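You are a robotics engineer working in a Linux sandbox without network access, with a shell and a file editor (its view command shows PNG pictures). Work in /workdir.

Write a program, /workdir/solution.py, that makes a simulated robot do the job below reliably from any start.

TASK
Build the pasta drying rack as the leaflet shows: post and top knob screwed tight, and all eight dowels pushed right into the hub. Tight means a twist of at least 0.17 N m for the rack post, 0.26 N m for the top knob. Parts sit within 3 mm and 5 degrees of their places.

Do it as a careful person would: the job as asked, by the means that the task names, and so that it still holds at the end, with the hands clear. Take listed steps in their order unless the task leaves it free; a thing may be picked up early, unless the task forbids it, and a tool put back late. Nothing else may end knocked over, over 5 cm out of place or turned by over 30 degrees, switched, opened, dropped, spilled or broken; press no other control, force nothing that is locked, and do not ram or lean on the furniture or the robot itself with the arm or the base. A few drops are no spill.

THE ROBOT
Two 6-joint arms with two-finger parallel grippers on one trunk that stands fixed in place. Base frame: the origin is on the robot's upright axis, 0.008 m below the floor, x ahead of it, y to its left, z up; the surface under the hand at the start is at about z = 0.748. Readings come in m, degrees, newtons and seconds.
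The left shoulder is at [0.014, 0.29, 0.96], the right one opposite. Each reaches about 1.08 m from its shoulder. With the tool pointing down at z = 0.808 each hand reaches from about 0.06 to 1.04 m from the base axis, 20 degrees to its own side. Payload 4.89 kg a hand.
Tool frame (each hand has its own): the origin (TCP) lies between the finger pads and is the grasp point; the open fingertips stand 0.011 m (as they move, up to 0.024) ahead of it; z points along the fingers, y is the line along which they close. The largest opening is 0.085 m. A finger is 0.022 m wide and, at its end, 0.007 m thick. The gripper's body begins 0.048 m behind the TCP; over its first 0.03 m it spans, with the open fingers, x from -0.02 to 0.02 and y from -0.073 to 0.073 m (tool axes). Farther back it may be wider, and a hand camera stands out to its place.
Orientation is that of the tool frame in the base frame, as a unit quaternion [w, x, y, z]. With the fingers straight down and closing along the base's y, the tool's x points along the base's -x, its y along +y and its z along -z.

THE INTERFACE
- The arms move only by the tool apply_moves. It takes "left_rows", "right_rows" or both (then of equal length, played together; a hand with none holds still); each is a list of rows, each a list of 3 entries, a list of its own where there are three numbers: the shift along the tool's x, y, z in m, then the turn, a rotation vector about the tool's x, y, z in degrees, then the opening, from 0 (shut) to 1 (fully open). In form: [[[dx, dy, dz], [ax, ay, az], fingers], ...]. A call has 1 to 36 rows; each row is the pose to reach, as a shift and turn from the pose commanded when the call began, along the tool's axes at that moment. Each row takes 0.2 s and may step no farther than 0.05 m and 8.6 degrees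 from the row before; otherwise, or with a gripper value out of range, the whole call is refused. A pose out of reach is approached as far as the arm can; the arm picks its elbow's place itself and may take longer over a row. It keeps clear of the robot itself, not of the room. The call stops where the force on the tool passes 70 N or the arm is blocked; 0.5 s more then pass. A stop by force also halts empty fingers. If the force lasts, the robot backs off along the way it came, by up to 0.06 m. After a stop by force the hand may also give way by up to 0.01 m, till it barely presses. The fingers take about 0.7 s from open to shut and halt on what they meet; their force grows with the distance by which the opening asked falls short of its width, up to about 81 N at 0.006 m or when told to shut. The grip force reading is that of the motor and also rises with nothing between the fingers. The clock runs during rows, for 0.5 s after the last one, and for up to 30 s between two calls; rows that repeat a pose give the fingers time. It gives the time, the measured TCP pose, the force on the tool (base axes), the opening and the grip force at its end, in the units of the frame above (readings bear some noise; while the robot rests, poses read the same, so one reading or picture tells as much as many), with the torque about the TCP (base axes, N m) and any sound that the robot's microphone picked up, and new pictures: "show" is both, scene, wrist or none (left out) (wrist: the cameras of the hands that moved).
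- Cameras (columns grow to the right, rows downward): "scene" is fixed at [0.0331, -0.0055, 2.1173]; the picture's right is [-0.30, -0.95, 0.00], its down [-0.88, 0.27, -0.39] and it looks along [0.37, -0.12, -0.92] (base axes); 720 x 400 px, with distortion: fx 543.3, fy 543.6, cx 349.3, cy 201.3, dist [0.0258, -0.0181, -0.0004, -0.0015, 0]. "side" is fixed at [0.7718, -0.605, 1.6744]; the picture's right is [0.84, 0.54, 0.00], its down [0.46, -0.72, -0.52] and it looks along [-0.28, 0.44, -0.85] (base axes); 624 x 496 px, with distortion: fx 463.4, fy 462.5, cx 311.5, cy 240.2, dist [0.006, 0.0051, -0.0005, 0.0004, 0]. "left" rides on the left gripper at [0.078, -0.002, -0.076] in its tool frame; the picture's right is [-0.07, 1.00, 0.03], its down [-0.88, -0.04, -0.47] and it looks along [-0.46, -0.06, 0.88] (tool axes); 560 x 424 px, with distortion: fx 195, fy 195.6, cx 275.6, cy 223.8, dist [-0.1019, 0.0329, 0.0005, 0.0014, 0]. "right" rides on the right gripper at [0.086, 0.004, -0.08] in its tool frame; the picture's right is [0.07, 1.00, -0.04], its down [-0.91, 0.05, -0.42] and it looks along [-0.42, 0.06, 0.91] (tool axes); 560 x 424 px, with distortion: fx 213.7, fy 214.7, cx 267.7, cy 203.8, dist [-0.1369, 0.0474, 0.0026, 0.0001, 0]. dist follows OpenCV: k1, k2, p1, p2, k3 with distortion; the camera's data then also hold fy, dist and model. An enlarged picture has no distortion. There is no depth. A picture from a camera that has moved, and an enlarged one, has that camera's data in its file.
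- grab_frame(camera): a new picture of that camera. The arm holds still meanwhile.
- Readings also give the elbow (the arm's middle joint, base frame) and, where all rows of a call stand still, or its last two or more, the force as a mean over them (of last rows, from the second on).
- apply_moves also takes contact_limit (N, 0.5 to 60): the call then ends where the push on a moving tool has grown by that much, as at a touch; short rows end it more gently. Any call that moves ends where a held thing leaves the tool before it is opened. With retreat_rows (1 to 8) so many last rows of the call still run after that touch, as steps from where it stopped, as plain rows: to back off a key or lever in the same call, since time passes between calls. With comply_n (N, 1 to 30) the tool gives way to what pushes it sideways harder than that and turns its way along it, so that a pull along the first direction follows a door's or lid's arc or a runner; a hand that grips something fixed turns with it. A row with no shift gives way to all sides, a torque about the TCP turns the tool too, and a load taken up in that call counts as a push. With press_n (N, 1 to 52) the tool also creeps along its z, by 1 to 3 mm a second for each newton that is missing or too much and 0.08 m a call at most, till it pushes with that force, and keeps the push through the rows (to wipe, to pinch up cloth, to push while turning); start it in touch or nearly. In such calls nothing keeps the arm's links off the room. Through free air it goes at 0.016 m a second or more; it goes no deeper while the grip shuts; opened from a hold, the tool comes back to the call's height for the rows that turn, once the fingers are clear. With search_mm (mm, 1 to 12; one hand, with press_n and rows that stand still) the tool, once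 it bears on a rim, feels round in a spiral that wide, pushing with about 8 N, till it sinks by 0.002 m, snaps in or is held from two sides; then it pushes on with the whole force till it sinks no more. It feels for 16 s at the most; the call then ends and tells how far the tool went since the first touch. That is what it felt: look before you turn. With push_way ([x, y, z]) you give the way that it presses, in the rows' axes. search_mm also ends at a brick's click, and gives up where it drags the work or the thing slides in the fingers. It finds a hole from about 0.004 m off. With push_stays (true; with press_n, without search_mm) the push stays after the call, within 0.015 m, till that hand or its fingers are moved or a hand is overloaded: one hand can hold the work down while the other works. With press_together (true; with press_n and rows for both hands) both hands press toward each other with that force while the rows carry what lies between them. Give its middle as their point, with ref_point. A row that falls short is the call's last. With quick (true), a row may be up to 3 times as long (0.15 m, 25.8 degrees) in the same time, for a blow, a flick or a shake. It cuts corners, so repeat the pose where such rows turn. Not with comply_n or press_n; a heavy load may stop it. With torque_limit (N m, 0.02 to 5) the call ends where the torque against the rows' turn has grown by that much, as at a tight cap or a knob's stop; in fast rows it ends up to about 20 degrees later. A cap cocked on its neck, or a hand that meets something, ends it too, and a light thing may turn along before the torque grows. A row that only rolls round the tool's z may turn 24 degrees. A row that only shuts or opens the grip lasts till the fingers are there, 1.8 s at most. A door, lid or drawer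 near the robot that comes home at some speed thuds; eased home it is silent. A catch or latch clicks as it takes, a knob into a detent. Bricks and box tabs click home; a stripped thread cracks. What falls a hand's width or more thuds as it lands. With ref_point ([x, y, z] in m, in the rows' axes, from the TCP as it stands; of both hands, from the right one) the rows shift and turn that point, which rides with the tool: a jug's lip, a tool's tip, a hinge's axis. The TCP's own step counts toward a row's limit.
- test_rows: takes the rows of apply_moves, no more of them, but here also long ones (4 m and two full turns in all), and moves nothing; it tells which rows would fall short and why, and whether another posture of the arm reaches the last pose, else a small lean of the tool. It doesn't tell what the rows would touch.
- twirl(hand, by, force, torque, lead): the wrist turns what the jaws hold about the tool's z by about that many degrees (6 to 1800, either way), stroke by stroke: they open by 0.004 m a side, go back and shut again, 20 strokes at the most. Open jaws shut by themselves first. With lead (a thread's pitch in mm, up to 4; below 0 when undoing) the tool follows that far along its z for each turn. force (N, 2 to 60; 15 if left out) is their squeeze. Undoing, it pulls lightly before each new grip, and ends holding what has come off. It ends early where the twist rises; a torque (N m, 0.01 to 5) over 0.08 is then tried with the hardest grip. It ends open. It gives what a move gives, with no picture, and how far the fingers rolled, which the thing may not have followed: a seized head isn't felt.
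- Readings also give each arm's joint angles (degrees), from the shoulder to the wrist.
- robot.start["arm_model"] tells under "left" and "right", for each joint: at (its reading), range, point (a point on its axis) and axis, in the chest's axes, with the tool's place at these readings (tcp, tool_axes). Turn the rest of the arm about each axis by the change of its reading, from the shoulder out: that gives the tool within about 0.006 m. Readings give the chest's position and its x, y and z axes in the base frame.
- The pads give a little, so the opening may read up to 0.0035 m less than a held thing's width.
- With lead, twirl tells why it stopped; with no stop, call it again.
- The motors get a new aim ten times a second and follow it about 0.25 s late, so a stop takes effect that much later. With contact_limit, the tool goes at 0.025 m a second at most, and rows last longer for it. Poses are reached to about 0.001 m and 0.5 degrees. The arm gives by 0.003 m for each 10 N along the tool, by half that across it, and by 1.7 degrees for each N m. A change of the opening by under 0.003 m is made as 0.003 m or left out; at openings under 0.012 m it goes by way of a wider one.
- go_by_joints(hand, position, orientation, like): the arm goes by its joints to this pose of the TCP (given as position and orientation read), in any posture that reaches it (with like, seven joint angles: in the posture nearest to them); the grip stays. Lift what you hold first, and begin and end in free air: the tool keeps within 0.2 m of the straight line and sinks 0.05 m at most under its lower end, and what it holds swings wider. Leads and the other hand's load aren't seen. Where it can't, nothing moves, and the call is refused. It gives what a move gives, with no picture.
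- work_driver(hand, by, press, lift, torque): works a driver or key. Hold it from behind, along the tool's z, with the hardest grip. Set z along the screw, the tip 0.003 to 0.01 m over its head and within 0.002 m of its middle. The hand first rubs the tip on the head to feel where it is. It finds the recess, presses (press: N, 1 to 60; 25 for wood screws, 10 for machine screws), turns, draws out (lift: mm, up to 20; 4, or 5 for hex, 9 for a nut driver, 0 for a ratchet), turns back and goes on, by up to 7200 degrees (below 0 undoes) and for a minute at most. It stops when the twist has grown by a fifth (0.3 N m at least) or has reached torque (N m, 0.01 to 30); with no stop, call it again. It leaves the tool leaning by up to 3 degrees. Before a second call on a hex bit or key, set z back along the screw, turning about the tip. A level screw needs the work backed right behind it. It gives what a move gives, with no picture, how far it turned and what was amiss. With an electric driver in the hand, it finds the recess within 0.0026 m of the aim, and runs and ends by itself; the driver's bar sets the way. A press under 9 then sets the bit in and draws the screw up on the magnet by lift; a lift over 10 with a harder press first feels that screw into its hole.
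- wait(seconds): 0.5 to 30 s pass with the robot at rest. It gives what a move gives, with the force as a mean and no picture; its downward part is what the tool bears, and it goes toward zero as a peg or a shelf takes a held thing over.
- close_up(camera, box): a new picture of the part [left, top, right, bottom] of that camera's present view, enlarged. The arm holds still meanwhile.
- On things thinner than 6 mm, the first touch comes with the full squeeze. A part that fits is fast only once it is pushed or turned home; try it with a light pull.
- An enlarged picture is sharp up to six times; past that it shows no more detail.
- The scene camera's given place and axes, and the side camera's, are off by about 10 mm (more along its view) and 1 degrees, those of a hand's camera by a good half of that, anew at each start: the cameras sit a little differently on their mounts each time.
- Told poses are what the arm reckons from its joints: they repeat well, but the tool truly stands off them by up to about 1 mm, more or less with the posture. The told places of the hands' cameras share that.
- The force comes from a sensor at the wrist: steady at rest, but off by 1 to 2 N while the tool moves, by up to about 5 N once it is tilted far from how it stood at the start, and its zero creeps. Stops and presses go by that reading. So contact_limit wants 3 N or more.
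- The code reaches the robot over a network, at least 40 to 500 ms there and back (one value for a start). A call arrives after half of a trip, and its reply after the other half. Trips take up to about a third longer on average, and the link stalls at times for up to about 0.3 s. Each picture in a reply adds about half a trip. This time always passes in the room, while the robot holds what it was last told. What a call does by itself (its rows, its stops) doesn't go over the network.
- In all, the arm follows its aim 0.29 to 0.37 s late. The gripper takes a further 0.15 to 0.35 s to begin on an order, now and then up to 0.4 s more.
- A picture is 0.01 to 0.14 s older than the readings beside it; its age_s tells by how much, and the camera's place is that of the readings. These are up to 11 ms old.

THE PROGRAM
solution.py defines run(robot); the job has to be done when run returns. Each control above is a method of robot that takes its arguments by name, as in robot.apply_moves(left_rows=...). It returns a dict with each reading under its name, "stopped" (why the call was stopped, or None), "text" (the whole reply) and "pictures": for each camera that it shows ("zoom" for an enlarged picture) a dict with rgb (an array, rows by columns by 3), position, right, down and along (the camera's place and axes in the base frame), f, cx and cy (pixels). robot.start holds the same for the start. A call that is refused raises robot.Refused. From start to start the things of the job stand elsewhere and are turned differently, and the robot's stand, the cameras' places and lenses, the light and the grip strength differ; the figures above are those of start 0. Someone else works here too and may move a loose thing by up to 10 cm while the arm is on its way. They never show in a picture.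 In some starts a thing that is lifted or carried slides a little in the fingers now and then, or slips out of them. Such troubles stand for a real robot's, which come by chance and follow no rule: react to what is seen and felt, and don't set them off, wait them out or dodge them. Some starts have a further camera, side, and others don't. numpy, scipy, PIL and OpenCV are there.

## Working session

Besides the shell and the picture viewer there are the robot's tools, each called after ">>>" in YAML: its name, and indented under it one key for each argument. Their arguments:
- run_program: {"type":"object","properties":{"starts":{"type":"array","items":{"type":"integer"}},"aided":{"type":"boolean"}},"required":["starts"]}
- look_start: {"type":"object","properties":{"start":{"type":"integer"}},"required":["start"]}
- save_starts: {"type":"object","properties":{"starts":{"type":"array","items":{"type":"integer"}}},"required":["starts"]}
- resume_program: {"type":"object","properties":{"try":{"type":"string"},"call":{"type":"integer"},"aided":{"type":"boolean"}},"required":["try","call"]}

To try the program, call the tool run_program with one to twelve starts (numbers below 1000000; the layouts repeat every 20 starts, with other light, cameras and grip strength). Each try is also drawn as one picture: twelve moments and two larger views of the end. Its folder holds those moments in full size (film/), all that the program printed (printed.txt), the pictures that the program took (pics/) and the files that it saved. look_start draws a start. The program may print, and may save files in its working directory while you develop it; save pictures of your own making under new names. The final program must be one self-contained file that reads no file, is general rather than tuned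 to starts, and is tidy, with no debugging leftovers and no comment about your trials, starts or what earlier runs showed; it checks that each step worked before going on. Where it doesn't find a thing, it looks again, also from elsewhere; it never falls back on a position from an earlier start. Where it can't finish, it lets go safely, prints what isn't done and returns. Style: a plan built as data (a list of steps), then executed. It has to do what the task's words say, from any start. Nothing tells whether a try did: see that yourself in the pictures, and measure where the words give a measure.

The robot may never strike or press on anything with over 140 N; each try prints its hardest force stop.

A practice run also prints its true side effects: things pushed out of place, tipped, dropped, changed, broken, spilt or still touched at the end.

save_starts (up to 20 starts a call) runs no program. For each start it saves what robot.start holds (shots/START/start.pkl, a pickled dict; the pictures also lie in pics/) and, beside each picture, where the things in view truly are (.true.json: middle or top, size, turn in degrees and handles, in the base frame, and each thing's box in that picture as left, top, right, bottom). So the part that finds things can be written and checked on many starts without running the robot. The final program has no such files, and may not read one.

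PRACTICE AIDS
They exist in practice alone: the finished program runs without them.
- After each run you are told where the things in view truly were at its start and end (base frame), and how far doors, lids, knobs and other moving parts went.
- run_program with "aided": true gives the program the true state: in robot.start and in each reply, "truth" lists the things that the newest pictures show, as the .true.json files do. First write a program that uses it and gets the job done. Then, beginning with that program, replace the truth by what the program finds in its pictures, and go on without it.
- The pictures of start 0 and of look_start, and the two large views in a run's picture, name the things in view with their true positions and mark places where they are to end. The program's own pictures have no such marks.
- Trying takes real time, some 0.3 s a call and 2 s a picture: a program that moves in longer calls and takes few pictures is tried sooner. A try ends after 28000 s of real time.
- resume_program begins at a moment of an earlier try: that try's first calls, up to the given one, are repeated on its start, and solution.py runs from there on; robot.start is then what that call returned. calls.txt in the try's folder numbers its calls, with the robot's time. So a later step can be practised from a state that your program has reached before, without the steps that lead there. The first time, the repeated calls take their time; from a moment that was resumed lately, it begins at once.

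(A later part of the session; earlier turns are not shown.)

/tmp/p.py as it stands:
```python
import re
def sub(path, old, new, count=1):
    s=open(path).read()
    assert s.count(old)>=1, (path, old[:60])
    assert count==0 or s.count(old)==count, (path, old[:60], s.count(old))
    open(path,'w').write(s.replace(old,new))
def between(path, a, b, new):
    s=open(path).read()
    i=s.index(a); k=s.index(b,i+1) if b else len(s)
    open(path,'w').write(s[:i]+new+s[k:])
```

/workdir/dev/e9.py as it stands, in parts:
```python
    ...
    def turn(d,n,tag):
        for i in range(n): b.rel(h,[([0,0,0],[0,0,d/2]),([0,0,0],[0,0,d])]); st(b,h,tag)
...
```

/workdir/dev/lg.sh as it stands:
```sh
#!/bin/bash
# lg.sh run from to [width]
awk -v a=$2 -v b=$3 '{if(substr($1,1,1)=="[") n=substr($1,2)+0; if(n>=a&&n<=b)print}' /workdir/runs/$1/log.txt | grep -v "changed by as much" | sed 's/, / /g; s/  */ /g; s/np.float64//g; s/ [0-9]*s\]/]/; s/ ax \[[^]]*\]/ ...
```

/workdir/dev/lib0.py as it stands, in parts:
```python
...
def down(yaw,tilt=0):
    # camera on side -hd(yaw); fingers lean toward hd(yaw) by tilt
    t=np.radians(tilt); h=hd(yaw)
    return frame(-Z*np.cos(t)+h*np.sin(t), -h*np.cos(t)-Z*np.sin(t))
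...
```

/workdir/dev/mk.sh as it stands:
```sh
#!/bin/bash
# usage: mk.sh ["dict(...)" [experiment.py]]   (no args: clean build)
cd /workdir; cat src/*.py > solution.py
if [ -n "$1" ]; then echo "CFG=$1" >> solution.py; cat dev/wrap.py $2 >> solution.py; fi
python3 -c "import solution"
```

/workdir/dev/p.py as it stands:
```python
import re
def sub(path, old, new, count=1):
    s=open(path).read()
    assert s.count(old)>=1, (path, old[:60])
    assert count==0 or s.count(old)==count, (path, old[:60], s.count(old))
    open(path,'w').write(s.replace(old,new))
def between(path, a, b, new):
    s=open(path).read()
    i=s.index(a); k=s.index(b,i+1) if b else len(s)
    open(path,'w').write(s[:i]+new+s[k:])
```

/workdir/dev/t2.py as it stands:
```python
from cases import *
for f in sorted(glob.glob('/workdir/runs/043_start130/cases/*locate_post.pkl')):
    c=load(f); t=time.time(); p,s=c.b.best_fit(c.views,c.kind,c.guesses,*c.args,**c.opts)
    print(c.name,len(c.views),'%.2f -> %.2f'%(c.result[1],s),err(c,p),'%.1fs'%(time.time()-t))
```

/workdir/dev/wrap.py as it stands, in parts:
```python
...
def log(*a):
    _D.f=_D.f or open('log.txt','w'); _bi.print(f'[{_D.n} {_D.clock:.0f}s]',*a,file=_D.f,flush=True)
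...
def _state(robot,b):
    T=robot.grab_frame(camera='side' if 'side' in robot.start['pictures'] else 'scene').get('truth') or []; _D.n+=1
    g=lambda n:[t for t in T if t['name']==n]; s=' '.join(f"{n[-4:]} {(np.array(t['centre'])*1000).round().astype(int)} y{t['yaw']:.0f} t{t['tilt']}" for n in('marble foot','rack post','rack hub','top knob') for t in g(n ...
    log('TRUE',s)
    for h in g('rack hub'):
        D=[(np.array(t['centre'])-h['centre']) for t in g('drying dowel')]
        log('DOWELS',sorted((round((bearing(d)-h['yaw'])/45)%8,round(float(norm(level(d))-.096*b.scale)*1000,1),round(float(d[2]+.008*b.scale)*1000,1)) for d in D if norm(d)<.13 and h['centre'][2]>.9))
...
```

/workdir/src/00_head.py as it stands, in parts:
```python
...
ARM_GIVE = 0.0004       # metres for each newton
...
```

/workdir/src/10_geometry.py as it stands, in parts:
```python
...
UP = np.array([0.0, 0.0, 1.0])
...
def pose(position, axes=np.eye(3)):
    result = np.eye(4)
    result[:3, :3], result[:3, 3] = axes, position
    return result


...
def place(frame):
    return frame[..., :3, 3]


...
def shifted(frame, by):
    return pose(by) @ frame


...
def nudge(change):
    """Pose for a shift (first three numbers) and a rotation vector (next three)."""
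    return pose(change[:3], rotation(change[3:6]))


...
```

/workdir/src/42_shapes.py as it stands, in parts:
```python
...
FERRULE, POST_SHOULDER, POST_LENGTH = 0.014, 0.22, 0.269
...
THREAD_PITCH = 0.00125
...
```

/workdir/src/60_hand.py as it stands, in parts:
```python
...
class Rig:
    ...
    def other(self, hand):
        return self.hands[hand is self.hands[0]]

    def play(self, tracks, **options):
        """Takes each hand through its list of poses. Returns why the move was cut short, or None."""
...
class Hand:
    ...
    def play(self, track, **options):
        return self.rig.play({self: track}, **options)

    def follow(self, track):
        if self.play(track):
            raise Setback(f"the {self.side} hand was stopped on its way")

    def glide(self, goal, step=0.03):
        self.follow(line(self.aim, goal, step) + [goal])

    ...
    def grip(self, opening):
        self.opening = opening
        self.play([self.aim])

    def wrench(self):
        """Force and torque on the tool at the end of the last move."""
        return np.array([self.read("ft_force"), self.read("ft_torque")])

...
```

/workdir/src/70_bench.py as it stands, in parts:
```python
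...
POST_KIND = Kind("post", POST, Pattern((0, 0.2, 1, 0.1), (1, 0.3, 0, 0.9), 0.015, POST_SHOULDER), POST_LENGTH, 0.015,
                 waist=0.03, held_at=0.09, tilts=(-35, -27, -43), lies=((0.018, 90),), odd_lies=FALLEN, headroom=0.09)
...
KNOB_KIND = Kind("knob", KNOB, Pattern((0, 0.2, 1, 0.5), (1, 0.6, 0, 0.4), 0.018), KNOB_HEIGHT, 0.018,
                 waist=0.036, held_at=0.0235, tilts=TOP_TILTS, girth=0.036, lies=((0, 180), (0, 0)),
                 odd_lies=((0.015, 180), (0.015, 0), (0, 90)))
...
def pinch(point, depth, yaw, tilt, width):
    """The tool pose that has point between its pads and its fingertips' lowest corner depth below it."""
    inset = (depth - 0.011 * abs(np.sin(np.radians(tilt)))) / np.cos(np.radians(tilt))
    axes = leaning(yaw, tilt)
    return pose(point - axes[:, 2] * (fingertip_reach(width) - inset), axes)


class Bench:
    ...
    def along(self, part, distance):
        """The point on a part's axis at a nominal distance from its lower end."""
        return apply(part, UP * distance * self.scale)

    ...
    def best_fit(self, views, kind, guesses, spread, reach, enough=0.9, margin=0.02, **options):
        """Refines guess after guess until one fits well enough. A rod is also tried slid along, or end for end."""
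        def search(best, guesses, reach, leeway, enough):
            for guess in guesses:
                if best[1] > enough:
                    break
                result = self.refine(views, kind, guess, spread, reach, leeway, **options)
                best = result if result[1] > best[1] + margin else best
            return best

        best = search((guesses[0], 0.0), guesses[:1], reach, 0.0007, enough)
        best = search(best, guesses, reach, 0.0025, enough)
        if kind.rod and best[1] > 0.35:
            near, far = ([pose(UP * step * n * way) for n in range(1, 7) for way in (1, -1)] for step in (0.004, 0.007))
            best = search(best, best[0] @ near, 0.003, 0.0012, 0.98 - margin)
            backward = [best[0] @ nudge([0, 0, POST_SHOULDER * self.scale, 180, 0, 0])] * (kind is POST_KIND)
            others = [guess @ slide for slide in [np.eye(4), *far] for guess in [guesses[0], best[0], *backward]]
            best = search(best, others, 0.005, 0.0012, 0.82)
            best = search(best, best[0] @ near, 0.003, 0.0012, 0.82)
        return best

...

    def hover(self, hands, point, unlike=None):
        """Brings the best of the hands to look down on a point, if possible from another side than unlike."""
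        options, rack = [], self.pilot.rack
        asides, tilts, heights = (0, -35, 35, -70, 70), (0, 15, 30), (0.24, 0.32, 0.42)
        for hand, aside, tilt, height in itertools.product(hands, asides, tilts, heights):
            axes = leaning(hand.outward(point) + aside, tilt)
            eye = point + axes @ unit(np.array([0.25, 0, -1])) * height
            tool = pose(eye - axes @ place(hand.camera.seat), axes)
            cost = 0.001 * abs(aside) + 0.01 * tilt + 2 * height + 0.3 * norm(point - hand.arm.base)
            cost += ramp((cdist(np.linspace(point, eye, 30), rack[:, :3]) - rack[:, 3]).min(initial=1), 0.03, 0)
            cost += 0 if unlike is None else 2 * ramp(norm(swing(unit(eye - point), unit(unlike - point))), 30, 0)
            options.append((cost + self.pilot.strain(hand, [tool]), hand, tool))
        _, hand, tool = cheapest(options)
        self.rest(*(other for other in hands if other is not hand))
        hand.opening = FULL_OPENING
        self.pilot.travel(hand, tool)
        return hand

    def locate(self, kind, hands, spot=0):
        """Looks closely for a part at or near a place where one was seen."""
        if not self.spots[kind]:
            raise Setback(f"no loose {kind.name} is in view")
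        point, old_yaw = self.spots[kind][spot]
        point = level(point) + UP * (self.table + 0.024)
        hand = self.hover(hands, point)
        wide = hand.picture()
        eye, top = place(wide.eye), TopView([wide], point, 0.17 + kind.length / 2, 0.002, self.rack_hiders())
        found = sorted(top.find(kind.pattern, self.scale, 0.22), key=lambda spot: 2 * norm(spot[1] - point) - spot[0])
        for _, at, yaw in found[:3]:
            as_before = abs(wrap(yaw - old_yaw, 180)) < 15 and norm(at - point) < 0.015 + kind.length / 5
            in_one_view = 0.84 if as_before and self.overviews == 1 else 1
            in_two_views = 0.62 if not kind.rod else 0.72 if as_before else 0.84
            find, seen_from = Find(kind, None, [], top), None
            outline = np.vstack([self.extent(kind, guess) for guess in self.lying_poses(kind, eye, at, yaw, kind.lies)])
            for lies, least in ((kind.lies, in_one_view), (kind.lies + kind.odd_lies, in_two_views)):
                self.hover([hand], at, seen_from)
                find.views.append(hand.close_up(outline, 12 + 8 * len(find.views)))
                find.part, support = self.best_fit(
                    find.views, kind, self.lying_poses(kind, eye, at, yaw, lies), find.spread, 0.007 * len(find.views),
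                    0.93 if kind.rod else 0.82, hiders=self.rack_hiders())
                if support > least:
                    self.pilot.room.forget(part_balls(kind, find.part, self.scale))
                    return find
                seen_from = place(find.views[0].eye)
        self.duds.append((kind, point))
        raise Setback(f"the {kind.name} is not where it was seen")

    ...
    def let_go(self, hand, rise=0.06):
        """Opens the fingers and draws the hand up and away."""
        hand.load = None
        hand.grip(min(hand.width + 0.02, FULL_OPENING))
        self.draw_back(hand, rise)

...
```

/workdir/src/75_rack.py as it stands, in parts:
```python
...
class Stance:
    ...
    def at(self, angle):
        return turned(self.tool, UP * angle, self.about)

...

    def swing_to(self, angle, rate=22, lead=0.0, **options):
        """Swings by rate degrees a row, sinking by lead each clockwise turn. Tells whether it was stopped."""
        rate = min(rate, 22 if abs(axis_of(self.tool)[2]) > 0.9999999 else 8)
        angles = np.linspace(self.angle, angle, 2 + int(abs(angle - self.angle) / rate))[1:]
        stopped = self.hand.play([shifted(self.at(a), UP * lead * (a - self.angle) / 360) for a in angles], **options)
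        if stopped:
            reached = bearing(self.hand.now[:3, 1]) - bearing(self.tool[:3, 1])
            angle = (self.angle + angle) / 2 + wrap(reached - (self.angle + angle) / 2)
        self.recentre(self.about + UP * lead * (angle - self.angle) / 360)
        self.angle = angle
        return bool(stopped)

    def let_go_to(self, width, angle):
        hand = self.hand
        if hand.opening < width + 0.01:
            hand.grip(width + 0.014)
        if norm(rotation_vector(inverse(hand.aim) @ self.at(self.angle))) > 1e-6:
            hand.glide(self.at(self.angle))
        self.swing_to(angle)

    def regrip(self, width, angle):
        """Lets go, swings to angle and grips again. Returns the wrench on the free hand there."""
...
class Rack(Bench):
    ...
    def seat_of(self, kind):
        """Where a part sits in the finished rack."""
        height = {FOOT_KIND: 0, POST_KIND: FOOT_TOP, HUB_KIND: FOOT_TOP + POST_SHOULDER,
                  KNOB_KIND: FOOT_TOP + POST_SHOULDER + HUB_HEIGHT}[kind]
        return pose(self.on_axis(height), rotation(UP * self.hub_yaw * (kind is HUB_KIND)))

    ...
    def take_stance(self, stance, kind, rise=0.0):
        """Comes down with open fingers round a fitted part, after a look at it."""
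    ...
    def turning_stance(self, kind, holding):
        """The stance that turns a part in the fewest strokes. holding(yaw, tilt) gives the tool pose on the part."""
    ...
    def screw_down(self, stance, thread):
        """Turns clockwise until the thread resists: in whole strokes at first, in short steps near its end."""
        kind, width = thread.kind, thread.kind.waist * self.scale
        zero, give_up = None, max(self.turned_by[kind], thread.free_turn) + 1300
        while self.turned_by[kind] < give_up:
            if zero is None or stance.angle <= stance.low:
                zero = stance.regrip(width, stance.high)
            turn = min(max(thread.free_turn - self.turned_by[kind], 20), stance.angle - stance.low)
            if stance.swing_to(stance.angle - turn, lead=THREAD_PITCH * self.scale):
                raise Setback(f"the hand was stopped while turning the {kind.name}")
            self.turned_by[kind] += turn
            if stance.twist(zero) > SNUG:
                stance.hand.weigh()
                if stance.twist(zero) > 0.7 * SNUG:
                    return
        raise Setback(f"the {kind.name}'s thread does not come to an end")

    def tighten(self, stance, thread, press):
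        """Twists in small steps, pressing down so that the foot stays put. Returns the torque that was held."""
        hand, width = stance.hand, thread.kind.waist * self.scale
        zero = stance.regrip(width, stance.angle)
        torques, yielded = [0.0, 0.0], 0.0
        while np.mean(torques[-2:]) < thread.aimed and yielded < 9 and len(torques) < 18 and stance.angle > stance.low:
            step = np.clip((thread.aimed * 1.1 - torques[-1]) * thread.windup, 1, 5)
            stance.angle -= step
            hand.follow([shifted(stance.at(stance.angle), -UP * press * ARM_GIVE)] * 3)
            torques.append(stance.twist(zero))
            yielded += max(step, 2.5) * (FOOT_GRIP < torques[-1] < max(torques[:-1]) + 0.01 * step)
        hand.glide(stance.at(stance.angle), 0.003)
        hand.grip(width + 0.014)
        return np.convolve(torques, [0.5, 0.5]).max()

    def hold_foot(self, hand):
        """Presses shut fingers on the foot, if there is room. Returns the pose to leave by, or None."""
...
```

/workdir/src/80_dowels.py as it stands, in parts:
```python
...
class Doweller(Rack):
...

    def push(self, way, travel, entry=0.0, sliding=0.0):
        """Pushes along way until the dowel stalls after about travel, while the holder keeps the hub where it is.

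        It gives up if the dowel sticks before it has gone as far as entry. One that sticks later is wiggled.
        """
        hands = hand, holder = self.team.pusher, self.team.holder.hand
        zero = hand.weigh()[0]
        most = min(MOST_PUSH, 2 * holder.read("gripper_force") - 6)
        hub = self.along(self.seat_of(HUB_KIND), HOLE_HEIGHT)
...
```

View /workdir/viz/a.png

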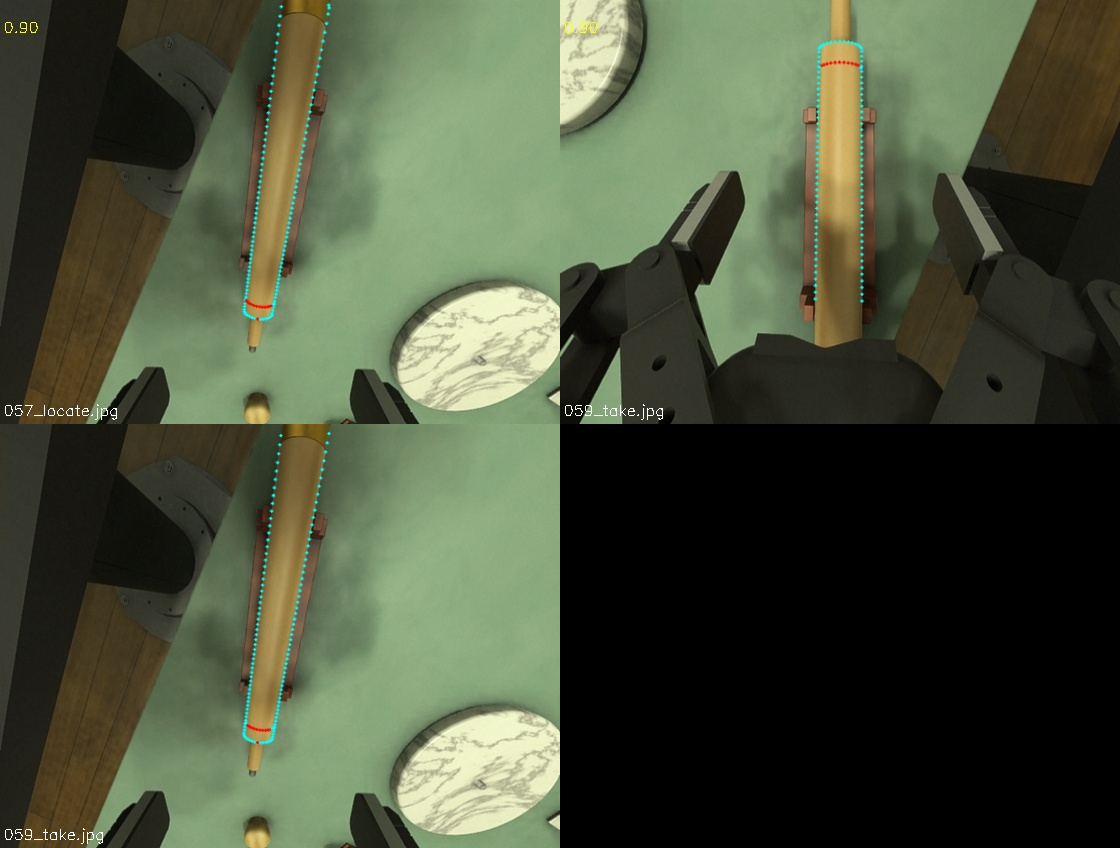

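```bash
cd /workdir && cat > dev/t.py <<'EOF'
from p import *
between('src/70_bench.py','''            near, far = (''','''        return best

    def sight_load''','''            near, far = ([pose(UP * step * n) for n in sorted(range(-6, 7), key=abs)] for step in (0.004, 0.007))
            best = search(best, best[0] @ near, 0.003, 0.0012, 0.98 - margin)
            starts = [guesses[0], best[0]]
            if kind is POST_KIND:
                starts.append(best[0] @ nudge([0, 0, POST_SHOULDER * self.scale, 180, 0, 0]))
                best = search(best, starts[-1] @ near, 0.003, 0.0012, 0.98 - margin)
            best = search(best, [start @ slide for slide in far for start in starts], 0.005, 0.0012, 0.82)
            best = search(best, best[0] @ near, 0.003, 0.0012, 0.82)
''')
sub('src/70_bench.py','''    def hover(self, hands, point, unlike=None):
        """Brings the best of the hands to look down on a point, if possible from another side than unlike."""
        options, rack = [], self.pilot.rack
        asides, tilts, heights = (0, -35, 35, -70, 70), (0, 15, 30), (0.24, 0.32, 0.42)
''','''    def hover(self, kind, hands, point, unlike=None):
        """Brings the best of the hands to look down on a part, if possible from another side than unlike."""
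        options, rack = [], self.pilot.rack
        asides, tilts = (0, -35, 35, -70, 70), (0, 15, 30)
        heights = (0.34, 0.42) if kind is POST_KIND else (0.24, 0.32, 0.42)
''')
sub('src/70_bench.py','self.hover(hands, point)','self.hover(kind, hands, point)')
sub('src/70_bench.py','self.hover([hand], at, seen_from)','self.hover(kind, [hand], at, seen_from)')
EOF
python3 dev/t.py; cd dev; sed -i 's#043_start130/cases/\*locate_post#04[34]_start13[01]/cases/*locate_post#' t2.py; python3 t2.py; cd ..; dev/lg.sh 044_start123 340 400 150 | cut -c1-130; grep -h "leave off" runs/044_start12[08]/log.txt | cut -c1-100
```

```text
043_start130/0056_locate_post 1 0.65 -> 0.93 [ 0.7 -0.6  0.3] 1.6s
043_start130/0058_locate_post 2 0.70 -> 0.94 [ 0.5 -0.3  0.6] 4.0s
043_start130/0104_locate_post 1 0.45 -> 0.88 [0.2 0.2 0.1] 1.2s
043_start130/0106_locate_post 2 0.62 -> 0.86 [0.1 0.3 0.1] 3.9s
044_start130/0056_locate_post 1 0.90 -> 0.91 [ 0.7 -0.6 -0.6] 1.1s
044_start131/0057_locate_post 1 0.90 -> 0.98 [-1.3  0.5  0.1] 0.9s
044_start131/0086_locate_post 1 0.98 -> 0.98 [-0.5 -0.  -1. ] 0.4s
044_start131/0088_locate_post 2 0.94 -> 0.93 [-0.6  0.1 -1. ] 3.7s
[345] fetched left w 0.0116 in_hand [-90.394 0. 58.723] [0.907 0. -0.421]
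[347] rack right hub at [685 88 1000] sup 0.89 err [0.6 -0.4 0.9] tilt 0 yaw 42.1
[350] load dowel at [594 188 993] sup 1.00 err [0.2 0.5 0.5] tilt 91 in_hand [-90.236 0.273 58.066] [0.905 -0.001 -0.426]
[364] trace 3:0 6:-0 9:-0 11:4 13:5 15:5 17:5 20:6 24:5 25:11 26:18
[364] pushed 24.8 of 24.1 sliding 6 home True
[365] rack right hub at [685 88 1000] sup 0.89 err [0.8 -0.1 1. ] tilt 0 yaw 41.8
[367] load dowel at [621 158 994] sup 0.91 err [-0.1 -0.5 1.6] tilt 91 in_hand [-90.667 0.206 57.339] [0.907 -0.001 -0.421]
[367] leave off [0.2 -0. -0.3] deg [0.5 -0.6] seat up 0.0
[373] holds_fast True
[379] trace 1:7 1:10 0:13 1:18
[379] pushed -0.4 of 0.0 sliding 10 home False
[382] rack right hub at [685 88 1000] sup 0.89 err [0.8 0.9 0.7] tilt 0 yaw 42.0
[398] trace 3:0 6:0 9:-0 12:0 16:0 18:0 22:1 23:5 24:10 23:16 24:24
[398] pushed 22.5 of 22.0 sliding 10 home True
[400] == STEP 9 push dowel 5 into the hub real 778
[245 567s] leave off [-0.2  0.2 -0.3] deg [0.7 0.3] seat up -0.5
[316 699s] leave off [-0.3 -0.4 -0.2] deg [0.7 0.8] seat up -0.5
[365 786s] leave off [-0.2 -0.2 -0.3] deg [ 0.1 -0. ] seat up 0.2
[422 893s] leave off [-0.2 -0.1 -0.4] deg [0.5 0.1] seat up -0.3
[479 994s] leave off [ 0.1  0.1 -0.3] deg [0.3 0.1] seat up 0.1
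[525 1083s] leave off [-0.   0.  -0.5] deg [ 0.2 -0.1] seat up 0.1
[571 1171s] leave off [-0.3  0.3 -0.3] deg [ 0.7 -0.2] seat up -0.1
[614 1246s] leave off [ 0.2 -0.1 -0.8] deg [-0.1 -0.2] seat up 0.4
[205 419s] leave off [-0.7 -0.5  1.5] deg [3.1 0.6] seat up -1.0
[284 558s] leave off [-0.8 -0.6  0.3] deg [2.2 0. ] seat up -1.1
[362 695s] leave off [-0.6 -0.6  9.4] deg [ 3.9 -0.5] seat up -1.5
[440 835s] leave off [-0.7 -0.9 10.7] deg [ 2.2 -0.6] seat up -1.4
[528 989s] leave off [0.3 0.2 0.1] deg [ 1.2 -0.2] seat up -1.2
[606 1121s] leave off [ 0.4  0.1 -0.1] deg [ 1.1 -0.3] seat up -1.3
[683 1252s] leave off [ 0.2  0.3 -0.6] deg [ 1.1 -0.4] seat up -1.0
[761 1378s] leave off [ 0.2 -0.1 -0.7] deg [1.7 0.4] seat up -1.2
```

```bash
cd /workdir && cat > dev/t.py <<'EOF'
from p import *
sub('src/80_dowels.py','entry=0.0, sliding=0.0):','entry=-np.inf, sliding=0.0):')
EOF
python3 dev/t.py; grep TRUE runs/044_start131/log.txt | awk '{print $1,$8,$14}' | tr '\n' ';'; echo; grep "twist\|tighten\|screw_down" runs/044_start131/log.txt | sed 's/^\[[^]]*\]//; s/\[.*//; s/twist//; s/ at /@/; s/  */ /g' | tr -d '\n' | cut -c1-1500; echo; grep "twist\|tighten\|screw_down\|hold_foot" runs/044_start120/log.txt | tail -32 | sed 's/^\[[^]]*\]//; s/\[.*//; s/twist//; s/ at /@/; s/  */ /g' | tr -d '\n'; grep -B1 -A3 "sliding 0 " runs/044_start131/log.txt | cut -c1-150
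```

```text
[107 y-15 y51;[189 y69 y93;[213 y69 y93;[273 y69 y93;[319 y69 y92;[385 y69 y92;[438 y69 y92;[503 y69 y92;[560 y69 y93;[615 y69 y93;[667 y69 y93;[670 y69 y93;[698 y69 y92;[774 y18 y41;
 0.03@-180.0  0.03@-180.0  0.00@-180.0  0.01@30.0  -0.04@10.0  0.00@-10.0  0.01@-30.0  -0.02@-50.0  0.00@-70.0  -0.00@-90.0  0.02@-110.0  -0.00@-130.0  0.01@-150.0  0.01@-170.0  0.02@-180.0  0.02@140.0  0.01@120.0  0.02@100.0  0.02@80.0  -0.00@60.0  0.09@40.0  0.08@20.0  0.09@0.0  0.10@-20.0  0.04@-40.0  0.08@-60.0  0.09@-80.0  0.05@-100.0  0.11@-120.0  0.07@-140.0  0.02@-160.0  -0.01@-180.0  0.13@140.0  0.04@140.0  0.07@120.0  0.12@100.0  0.08@100.0  screw_down turned 1760.0 0.33@16.3  0.24@15.2  0.34@13.5  0.33@12.5  0.27@11.4  0.36@9.9  0.33@8.9  0.34@7.8  tighten 0.34523245990658213 -0.02@-180.0  0.04@-180.0  0.05@-180.0  -0.03@-180.0  0.04@-10.0  0.02@-30.0  0.02@-50.0  0.02@-70.0  0.04@-90.0  0.02@-110.0  -0.02@-130.0  0.03@-150.0  0.03@-170.0  0.00@-180.0  0.02@140.0  0.11@120.0  0.09@100.0  0.14@80.0  0.09@80.0  screw_down turned 1950 0.30@15.0  0.26@10.0  0.29@5.0  0.29@0.0  tighten 0.2949147206250958 0.54@15.0  0.63@10.7  0.64@8.7  0.72@6.8  tighten 0.6767549547625324

 0.03@70.0  0.04@50.0  0.03@30.0  0.04@10.0  0.04@-10.0  0.04@-30.0  0.03@-50.0  0.04@-70.0  0.02@-90.0  0.03@-110.0  0.03@-130.0  0.04@-150.0  0.03@-170.0  0.04@-180.0  0.03@130.0  0.04@110.0  0.03@90.0  0.04@70.0  0.04@50.0  0.05@30.0  0.39@10.0  0.29@10.0  screw_down turned 2620 0.35@15.0  0.30@10.0  0.30@5.0  tighten 0.3253811547183725 hold_foot True  0.52@15.0  0.43@10.2  0.28@5.2  tighten 0.47954123226330725[382 626s]   trace 3:0 6:0 9:0 13:-0 16:1 19:0 21:-0 23:4 23:7 23:12 23:19
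[382 626s] pushed 22.5 of 21.8 sliding 0 home True
[384 629s] == STEP 8 push dowel 4 into the hub real 720
[385 629s] TRUE foot [606  42 754] y69 t0 post [606  42 890] y92 t0  hub [606  42 992] y96 t1 knob [ 450 -170  755] y-2 t0
[385 629s] DOWELS [(1, -0.2, -1.3), (3, -0.2, 0.7), (7, -0.2, -1.3)]
```

```bash
cd /workdir && cat > dev/t.py <<'EOF'
from p import *
sub('src/75_rack.py','''    def swing_to(self, angle, rate=22, lead=0.0, **options):
        """Swings by rate degrees a row, sinking by lead each clockwise turn. Tells whether it was stopped."""
''','''    def swing_to(self, angle, rate=22, lead=0.0, press=0.0, **options):
        """Swings by rate degrees a row, sinking by lead each clockwise turn. Tells whether it was stopped."""
''')
sub('src/75_rack.py','''        stopped = self.hand.play([shifted(self.at(a), UP * lead * (a - self.angle) / 360) for a in angles], **options)
''','''        track = [shifted(self.at(a), UP * (lead * (a - self.angle) / 360 - press * ARM_GIVE)) for a in angles]
        stopped = self.hand.play(track, **options)
''')
sub('src/75_rack.py','''        if hand.opening < width + 0.01:
            hand.grip(width + 0.014)
''','''        if hand.opening < width + 0.01:
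            if place(hand.aim)[2] < place(self.tool)[2] - 0.002:
                hand.glide(self.at(self.angle), 0.003)
            hand.grip(width + 0.014)
''')
sub('src/75_rack.py','''        """Turns clockwise until the thread resists: in whole strokes at first, in short steps near its end."""
''','''        """Turns clockwise until the thread resists.

        It goes in whole strokes at first; near the end in short steps, pressing down so that the foot stays put.
        """
''')
sub('src/75_rack.py','''            if stance.swing_to(stance.angle - turn, lead=THREAD_PITCH * self.scale):
''','''            press = 16 * (self.turned_by[kind] >= thread.free_turn)
            if stance.swing_to(stance.angle - turn, lead=THREAD_PITCH * self.scale, press=press):
''')
sub('src/75_rack.py','''        """Twists in small steps, pressing down so that the foot stays put. Returns the torque that was held."""''','''        """Twists in small steps while pressing down. Returns the torque that was held."""''')
EOF
python3 dev/t.py; cat dev/from.sh; cat dev/e_knob.py | head -20; ls runs/044_start131/state runs/044_start120/state | tr '\n' ' '
```

```text
#!/bin/bash
# usage: from.sh RUN STEP "extra cfg" [experiment]
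cd /workdir; f=$(ls runs/$1/state | grep "^$(printf %02d $2)_" | sort -t_ -k2 -n | head -1)
dev/mk.sh "dict($3,state='/workdir/runs/$1/state/$f')" $4; echo $f
def experiment(b,robot):
    hand=b.bring(KNOB_KIND); other=b.rig.other(hand); c=np.array([0.42,-0.1,1.15])
    for yaw in (0,90):
        b.pilot.travel(hand,pose(c,leaning(yaw)))
        part=hand.now@hand.load.in_hand; m=b.along(part,0.017)
        for dist,el in ((0.16,0),):
            best=[]
            for az in range(-120,-59,10):
              for roll in range(0,360,30):
                eye=pose(m-heading(az)*dist,leaning(az,90)@rotation(UP*roll)); tool=eye@inverse(other.camera.seat@other.camera.correction)
                best.append((b.pilot.strain(other,[tool],hand.angles)+abs(az+90)*.01,tool))
            log(cheapest(best)[0]); b.pilot.travel(other,cheapest(best)[1])
            v=other.close_up(b.extent(KNOB_KIND,part)); w=hand.close_up(b.extent(KNOB_KIND,part))
            _dump('side',[v,w],kind='knob',guesses=[part],args=(),opts=dict(hiders=[]),scale=b.scale,base=b.base,now=[hand.now])
            cv2.imwrite(f'k{yaw}.png',np.hstack([v.rgb,w.rgb])[...,::-1])
runs/044_start120/state: 01_35.pkl 01_56.pkl 02_76.pkl 03_98.pkl 04_146.pkl 04_169.pkl 05_192.pkl 06_270.pkl 07_320.pkl 08_380.pkl 09_426.pkl 10_483.pkl 11_529.pkl 12_575.pkl 13_618.pkl 14_621.pkl 15_650.pkl 16_766.pkl  runs/044_start131/state: 01_35.pkl 02_52.pkl 02_82.pkl 03_107.pkl 04_189.pkl 05_213.pkl 06_273.pkl 07_319.pkl 08_385.pkl 09_438.pkl 10_503.pkl 11_560.pkl 12_615.pkl 13_667.pkl 14_670.pkl 15_698.pkl 16_774.pkl 
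```

```bash
cd /workdir && cat > dev/e_undo.py <<'EOF'
def experiment(b,robot):
    kind=KNOB_KIND if not b.wanted[KNOB_KIND] else POST_KIND
    holding=functools.partial(b.hold_on,KNOB_KIND) if kind is KNOB_KIND else lambda post,yaw,tilt:pinch(b.along(post,POST_SHOULDER-0.003),0.011,yaw,tilt,POST_KIND.waist*b.scale)
    s=b.turning_stance(kind,functools.partial(holding,b.seat_of(kind))); b.take_stance(s,kind); _state(robot,b)
    zero=s.regrip(kind.waist*b.scale,0); T=[]
    for k in range(26):
        s.angle+=1 if k<20 else 4; s.hand.follow([shifted(s.at(s.angle),-UP*45*ARM_GIVE)]*3); f,t=s.hand.wrench()-zero; T.append('%.2f'%-t[2])
    log('UNDO',' '.join(T)); s.let_go_to(kind.waist*b.scale,s.angle); b.let_go(s.hand,.09); _state(robot,b)
EOF
dev/from.sh 044_start120 16 "fails=0" dev/e_undo.py
```

```text
16_766.pkl
```

>>> resume_program:
  try: "044_start120"
  call: 766
  aided: true

```text
start 120: the program ran to its end; ended at 1614 s after 40 calls; force stops 0; side effects: rack post was turned back after it was tightened; picture: runs/045_start120/film.png
truly, at the start (base frame, m): marble foot middle [0.659, -0.197, 0.765], turned 9.0 degrees; rack hub middle [0.574, -0.019, 0.77], turned -90.0 degrees; drying dowel middle [0.656, 0.264, 0.774], turned -134.0 degrees; drying dowel middle [0.626, 0.228, 0.774], turned -134.0 degrees; drying dowel middle [0.595, 0.192, 0.774], turned -134.0 degrees; drying dowel middle [0.558, 0.164, 0.774], turned -134.0 degrees; drying dowel middle [0.439, -0.394, 0.774], turned -71.0 degrees; drying dowel middle [0.458, -0.438, 0.774], turned -71.0 degrees; drying dowel middle [0.466, -0.483, 0.774], turned -71.0 degrees; drying dowel middle [0.484, -0.526, 0.774], turned -71.0 degrees; rack post middle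 [0.455, -0.06, 0.784], turned 18.0 degrees; top knob middle [0.634, -0.382, 0.766], turned 11.0 degrees; dowel cradle middle [0.462, -0.46, 0.76], turned -71.0 degrees; dowel cradle middle [0.609, 0.211, 0.76], turned -134.0 degrees; tumbler middle [0.577, -0.676, 0.794], turned 122.0 degrees; balsamic bottle middle [0.73, -0.597, 0.824], turned 98.0 degrees
truly, at the end (base frame, m): marble foot middle [0.662, -0.195, 0.765], turned 3.0 degrees; rack hub middle [0.662, -0.196, 1.032], turned -20.0 degrees; drying dowel middle [0.564, -0.159, 1.022], turned -111.0 degrees; drying dowel middle [0.698, -0.098, 1.021], turned -21.0 degrees; drying dowel middle [0.759, -0.232, 1.021], turned -111.0 degrees; drying dowel middle [0.625, -0.293, 1.022], turned -21.0 degrees; drying dowel middle [0.568, -0.24, 1.02], turned 116.0 degrees; drying dowel middle [0.705, -0.29, 1.02], turned -155.0 degrees; drying dowel middle [0.755, -0.151, 1.021], turned -65.0 degrees; drying dowel middle [0.618, -0.102, 1.02], turned -155.0 degrees; rack post middle [0.662, -0.195, 0.918], turned -146.0 degrees; top knob middle [0.662, -0.195, 1.072], turned -38.0 degrees
```

```bash
cd /workdir && grep "UNDO\|TRUE\|Error" $(ls -d runs/04[5-9]* | tail -1)/log.txt | cut -c1-200; dev/from.sh 044_start131 4 "fails=0" dev/e_undo.py
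```

```text
[772 1555s] TRUE foot [ 661 -196  765] y3 t0 post [ 661 -196  917] y174 t0  hub [ 661 -195 1032] y-60 t0 knob [ 661 -196 1072] y-79 t0
[801 1602s] UNDO -0.01 0.12 0.17 0.19 0.19 0.19 0.19 0.18 0.18 0.17 0.18 0.16 0.17 0.16 0.15 0.15 0.14 0.15 0.14 0.13 0.11 0.07 0.03 0.04 0.04 0.03
[808 1613s] TRUE foot [ 662 -195  765] y3 t0 post [ 662 -195  918] y-146 t0  hub [ 662 -196 1032] y-20 t0 knob [ 662 -195 1072] y-38 t0
04_189.pkl
```

>>> resume_program:
  try: "044_start131"
  call: 189
  aided: true

```text
start 131: the program ran to its end; ended at 415 s after 42 calls; force stops 0; side effects: rack post was turned back after it was tightened; picture: runs/046_start131/film.png
truly, at the start (base frame, m): marble foot middle [0.601, 0.043, 0.754], turned -13.0 degrees; rack hub middle [0.605, 0.243, 0.758], turned -129.0 degrees; drying dowel middle [0.441, 0.465, 0.762], turned -114.0 degrees; drying dowel middle [0.427, 0.426, 0.762], turned -114.0 degrees; drying dowel middle [0.412, 0.387, 0.762], turned -114.0 degrees; drying dowel middle [0.39, 0.352, 0.762], turned -114.0 degrees; drying dowel middle [0.628, -0.14, 0.762], turned -88.0 degrees; drying dowel middle [0.633, -0.18, 0.762], turned -88.0 degrees; drying dowel middle [0.628, -0.223, 0.762], turned -88.0 degrees; drying dowel middle [0.632, -0.263, 0.762], turned -88.0 degrees; rack post middle [0.333, 0.032, 0.771], turned 26.0 degrees; top knob middle [0.647, -0.083, 0.755], turned 15.0 degrees; leaflet middle [0.815, 0.289, 0.881], turned -83.0 degrees; dowel cradle middle [0.63, -0.202, 0.75], turned -88.0 degrees; dowel cradle middle [0.418, 0.407, 0.75], turned -114.0 degrees; chilli oil bottle middle [0.85, -0.037, 0.84], turned -147.0 degrees
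truly, at the end (base frame, m): marble foot middle [0.607, 0.043, 0.754], turned 69.0 degrees; rack hub middle [0.605, 0.243, 0.758], turned -129.0 degrees; drying dowel middle [0.441, 0.465, 0.762], turned -114.0 degrees; drying dowel middle [0.427, 0.426, 0.762], turned -114.0 degrees; drying dowel middle [0.412, 0.387, 0.762], turned -114.0 degrees; drying dowel middle [0.39, 0.352, 0.762], turned -114.0 degrees; drying dowel middle [0.628, -0.14, 0.762], turned -88.0 degrees; drying dowel middle [0.633, -0.18, 0.762], turned -88.0 degrees; drying dowel middle [0.628, -0.223, 0.762], turned -88.0 degrees; drying dowel middle [0.632, -0.263, 0.762], turned -88.0 degrees; rack post middle [0.607, 0.043, 0.89], turned 137.0 degrees; top knob middle [0.45, -0.17, 0.755], turned -2.0 degrees; chilli oil bottle middle [0.85, -0.037, 0.84], turned -147.0 degrees; leaflet middle [0.815, 0.289, 0.881], turned -83.0 degrees; dowel cradle middle [0.63, -0.202, 0.75], turned -88.0 degrees; post cradle middle [0.324, 0.052, 0.753], turned 26.0 degrees
```

```bash
cd /workdir && grep "UNDO\|TRUE\|Error" $(ls -d runs/04[5-9]* | tail -1)/log.txt | cut -c1-200
```

```text
[196 368s] TRUE foot [607  42 754] y69 t0 post [607  42 890] y93 t0  hub [605 243 758] y-129 t0 knob [ 450 -170  755] y-2 t0
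[226 406s] UNDO 0.25 0.27 0.25 0.26 0.24 0.24 0.25 0.24 0.20 0.21 0.21 0.19 0.19 0.17 0.16 0.17 0.12 0.14 0.13 0.14 0.09 0.04 0.05 0.04 0.06 0.05
[233 414s] TRUE foot [607  43 754] y69 t0 post [607  43 890] y137 t0  hub [605 243 758] y-129 t0 knob [ 450 -170  755] y-2 t0
```

```bash
cd /workdir && cat > dev/e_undo.py <<'EOF'
def experiment(b,robot):
    kind=KNOB_KIND if not b.wanted[KNOB_KIND] else POST_KIND
    holding=functools.partial(b.hold_on,KNOB_KIND) if kind is KNOB_KIND else lambda post,yaw,tilt:pinch(b.along(post,POST_SHOULDER-0.003),0.011,yaw,tilt,POST_KIND.waist*b.scale)
    s=b.turning_stance(kind,functools.partial(holding,b.seat_of(kind))); b.take_stance(s,kind); _state(robot,b)
    b.hold_foot(b.rig.other(s.hand))
    for step,n in ((-1.5,22),(2,20),(-2,30),(2,22)):
        zero=s.regrip(kind.waist*b.scale,0); T=[]
        for k in range(n):
            s.angle+=step; s.hand.follow([shifted(s.at(s.angle),-UP*30*ARM_GIVE)]*3); f,t=s.hand.wrench()-zero; T.append('%.2f'%abs(t[2]))
            if t[2]>.8: break
        log('UNDO' if step>0 else 'DO',' '.join(T)); s.let_go_to(kind.waist*b.scale,s.angle); _state(robot,b)
    b.let_go(s.hand,.09)
EOF
dev/from.sh 044_start120 16 "fails=0" dev/e_undo.py
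```

```text
16_766.pkl
```

>>> resume_program:
  try: "044_start120"
  call: 766
  aided: true

```text
start 120: the program ran to its end; ended at 1777 s after 133 calls; force stops 0; side effects: rack foot is still touched; rack post was turned back after it was tightened; picture: runs/047_start120/film.png
truly, at the start (base frame, m): marble foot middle [0.659, -0.197, 0.765], turned 9.0 degrees; rack hub middle [0.574, -0.019, 0.77], turned -90.0 degrees; drying dowel middle [0.656, 0.264, 0.774], turned -134.0 degrees; drying dowel middle [0.626, 0.228, 0.774], turned -134.0 degrees; drying dowel middle [0.595, 0.192, 0.774], turned -134.0 degrees; drying dowel middle [0.558, 0.164, 0.774], turned -134.0 degrees; drying dowel middle [0.439, -0.394, 0.774], turned -71.0 degrees; drying dowel middle [0.458, -0.438, 0.774], turned -71.0 degrees; drying dowel middle [0.466, -0.483, 0.774], turned -71.0 degrees; drying dowel middle [0.484, -0.526, 0.774], turned -71.0 degrees; rack post middle [0.455, -0.06, 0.784], turned 18.0 degrees; top knob middle [0.634, -0.382, 0.766], turned 11.0 degrees; dowel cradle middle [0.462, -0.46, 0.76], turned -71.0 degrees; dowel cradle middle [0.609, 0.211, 0.76], turned -134.0 degrees; tumbler middle [0.577, -0.676, 0.794], turned 122.0 degrees; balsamic bottle middle [0.73, -0.597, 0.824], turned 98.0 degrees
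truly, at the end (base frame, m): marble foot middle [0.661, -0.196, 0.765], turned 3.0 degrees; rack hub middle [0.661, -0.196, 1.032], turned -18.0 degrees; drying dowel middle [0.562, -0.164, 1.021], turned -108.0 degrees; drying dowel middle [0.693, -0.097, 1.021], turned -18.0 degrees; drying dowel middle [0.759, -0.228, 1.021], turned -108.0 degrees; drying dowel middle [0.628, -0.294, 1.021], turned -18.0 degrees; drying dowel middle [0.569, -0.244, 1.02], turned 118.0 degrees; drying dowel middle [0.708, -0.288, 1.02], turned -153.0 degrees; drying dowel middle [0.753, -0.147, 1.02], turned -62.0 degrees; drying dowel middle [0.613, -0.104, 1.02], turned -153.0 degrees; rack post middle [0.661, -0.196, 0.918], turned -143.0 degrees; top knob middle [0.661, -0.196, 1.072], turned -38.0 degrees; post cradle middle [0.447, -0.035, 0.764], turned 18.0 degrees; dowel cradle middle [0.462, -0.46, 0.76], turned -71.0 degrees; leaflet middle [0.901, 0.043, 0.882], turned -98.0 degrees; dowel cradle middle [0.611, 0.213, 0.76], turned -134.0 degrees
```

```bash
cd /workdir && grep "DO \|TRUE\|Error" $(ls -d runs/04[5-9]* | tail -1)/log.txt | sed 's/\[[^]]*\]//g' | cut -c1-200; dev/from.sh 044_start131 4 "fails=0" dev/e_undo.py
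```

```text
 TRUE foot  y3 t0 post  y174 t0  hub  y-60 t0 knob  y-79 t0
 DO 0.25 0.39 0.34 0.33 0.33 0.35 0.34 0.32 0.21 0.29 0.20 0.25 0.26 0.32 0.42 0.53 0.60 0.59 0.57 0.52 0.48 0.48
 TRUE foot  y3 t0 post  y174 t0  hub  y-60 t0 knob  y-81 t0
 UNDO 0.12 0.20 0.18 0.15 0.17 0.15 0.15 0.15 0.12 0.10 0.09 0.07 0.06 0.04 0.03 0.03 0.01 0.03 0.03 0.03
 TRUE foot  y3 t0 post  y-147 t0  hub  y-22 t0 knob  y-42 t0
 DO 0.04 0.01 0.01 0.04 0.01 0.04 0.06 0.04 0.06 0.07 0.07 0.10 0.10 0.09 0.14 0.15 0.14 0.16 0.18 0.18 0.18 0.28 0.42 0.48 0.55 0.53 0.46 0.46 0.41 0.36
 TRUE foot  y3 t0 post  y174 t0  hub  y-60 t0 knob  y-81 t0
 UNDO 0.11 0.20 0.19 0.19 0.17 0.17 0.15 0.13 0.12 0.11 0.10 0.09 0.06 0.06 0.04 0.04 0.02 0.04 0.04 0.04 0.03 0.05
 TRUE foot  y3 t0 post  y-143 t0  hub  y-18 t0 knob  y-38 t0
04_189.pkl
```

>>> resume_program:
  try: "044_start131"
  call: 189
  aided: true

```text
start 131: the program ran to its end; ended at 502 s after 107 calls; force stops 0; side effects: rack foot is still touched; rack post was turned back after it was tightened; picture: runs/048_start131/film.png
truly, at the start (base frame, m): marble foot middle [0.601, 0.043, 0.754], turned -13.0 degrees; rack hub middle [0.605, 0.243, 0.758], turned -129.0 degrees; drying dowel middle [0.441, 0.465, 0.762], turned -114.0 degrees; drying dowel middle [0.427, 0.426, 0.762], turned -114.0 degrees; drying dowel middle [0.412, 0.387, 0.762], turned -114.0 degrees; drying dowel middle [0.39, 0.352, 0.762], turned -114.0 degrees; drying dowel middle [0.628, -0.14, 0.762], turned -88.0 degrees; drying dowel middle [0.633, -0.18, 0.762], turned -88.0 degrees; drying dowel middle [0.628, -0.223, 0.762], turned -88.0 degrees; drying dowel middle [0.632, -0.263, 0.762], turned -88.0 degrees; rack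 post middle [0.333, 0.032, 0.771], turned 26.0 degrees; top knob middle [0.647, -0.083, 0.755], turned 15.0 degrees; leaflet middle [0.815, 0.289, 0.881], turned -83.0 degrees; dowel cradle middle [0.63, -0.202, 0.75], turned -88.0 degrees; dowel cradle middle [0.418, 0.407, 0.75], turned -114.0 degrees; chilli oil bottle middle [0.85, -0.037, 0.84], turned -147.0 degrees
truly, at the end (base frame, m): marble foot middle [0.606, 0.041, 0.754], turned 67.0 degrees; rack hub middle [0.605, 0.243, 0.758], turned -129.0 degrees; drying dowel middle [0.441, 0.465, 0.762], turned -114.0 degrees; drying dowel middle [0.427, 0.426, 0.762], turned -114.0 degrees; drying dowel middle [0.412, 0.387, 0.762], turned -114.0 degrees; drying dowel middle [0.39, 0.352, 0.762], turned -114.0 degrees; drying dowel middle [0.628, -0.14, 0.762], turned -88.0 degrees; drying dowel middle [0.633, -0.18, 0.762], turned -88.0 degrees; drying dowel middle [0.628, -0.223, 0.762], turned -88.0 degrees; drying dowel middle [0.632, -0.263, 0.762], turned -88.0 degrees; rack post middle [0.606, 0.041, 0.89], turned 135.0 degrees; top knob middle [0.45, -0.17, 0.755], turned -2.0 degrees; post cradle middle [0.324, 0.052, 0.753], turned 26.0 degrees; dowel cradle middle [0.63, -0.202, 0.75], turned -88.0 degrees; chilli oil bottle middle [0.85, -0.037, 0.84], turned -147.0 degrees; leaflet middle [0.815, 0.289, 0.881], turned -83.0 degrees
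```

```bash
cd /workdir && grep "DO \|TRUE\|Error" $(ls -d runs/04[5-9]* | tail -1)/log.txt | sed 's/\[[^]]*\]//g' | cut -c1-200
```

```text
 TRUE foot  y69 t0 post  y93 t0  hub  y-129 t0 knob  y-2 t0
 DO 0.54 0.72 0.82
 TRUE foot  y68 t0 post  y91 t0  hub  y-129 t0 knob  y-2 t0
 UNDO 0.21 0.24 0.22 0.22 0.19 0.18 0.16 0.16 0.14 0.12 0.09 0.09 0.06 0.06 0.05 0.03 0.04 0.02 0.04 0.04
 TRUE foot  y68 t0 post  y131 t0  hub  y-129 t0 knob  y-2 t0
 DO 0.02 0.03 0.03 0.03 0.00 0.04 0.05 0.06 0.08 0.10 0.09 0.13 0.15 0.17 0.17 0.22 0.22 0.21 0.23 0.22 0.90
 TRUE foot  y67 t0 post  y91 t0  hub  y-129 t0 knob  y-2 t0
 UNDO 0.22 0.23 0.22 0.21 0.18 0.16 0.16 0.14 0.12 0.12 0.12 0.06 0.06 0.06 0.04 0.03 0.04 0.04 0.04 0.04 0.01 0.03
 TRUE foot  y67 t0 post  y135 t0  hub  y-129 t0 knob  y-2 t0
```

```bash
cd /workdir && sed -n '/^def cheapest/,/^$/p' src/10_geometry.py; dev/mk.sh "dict(fails=10)"; awk 'length>120' src/*.py; df -h /workdir | tail -1; du -sh runs
```

```text
def cheapest(options):
    """The option whose first entry, its cost, is lowest."""
    return min(options, key=lambda option: option[0])

/dev/vda        252G  7.8G   74G  10% /
6.1G	runs
```

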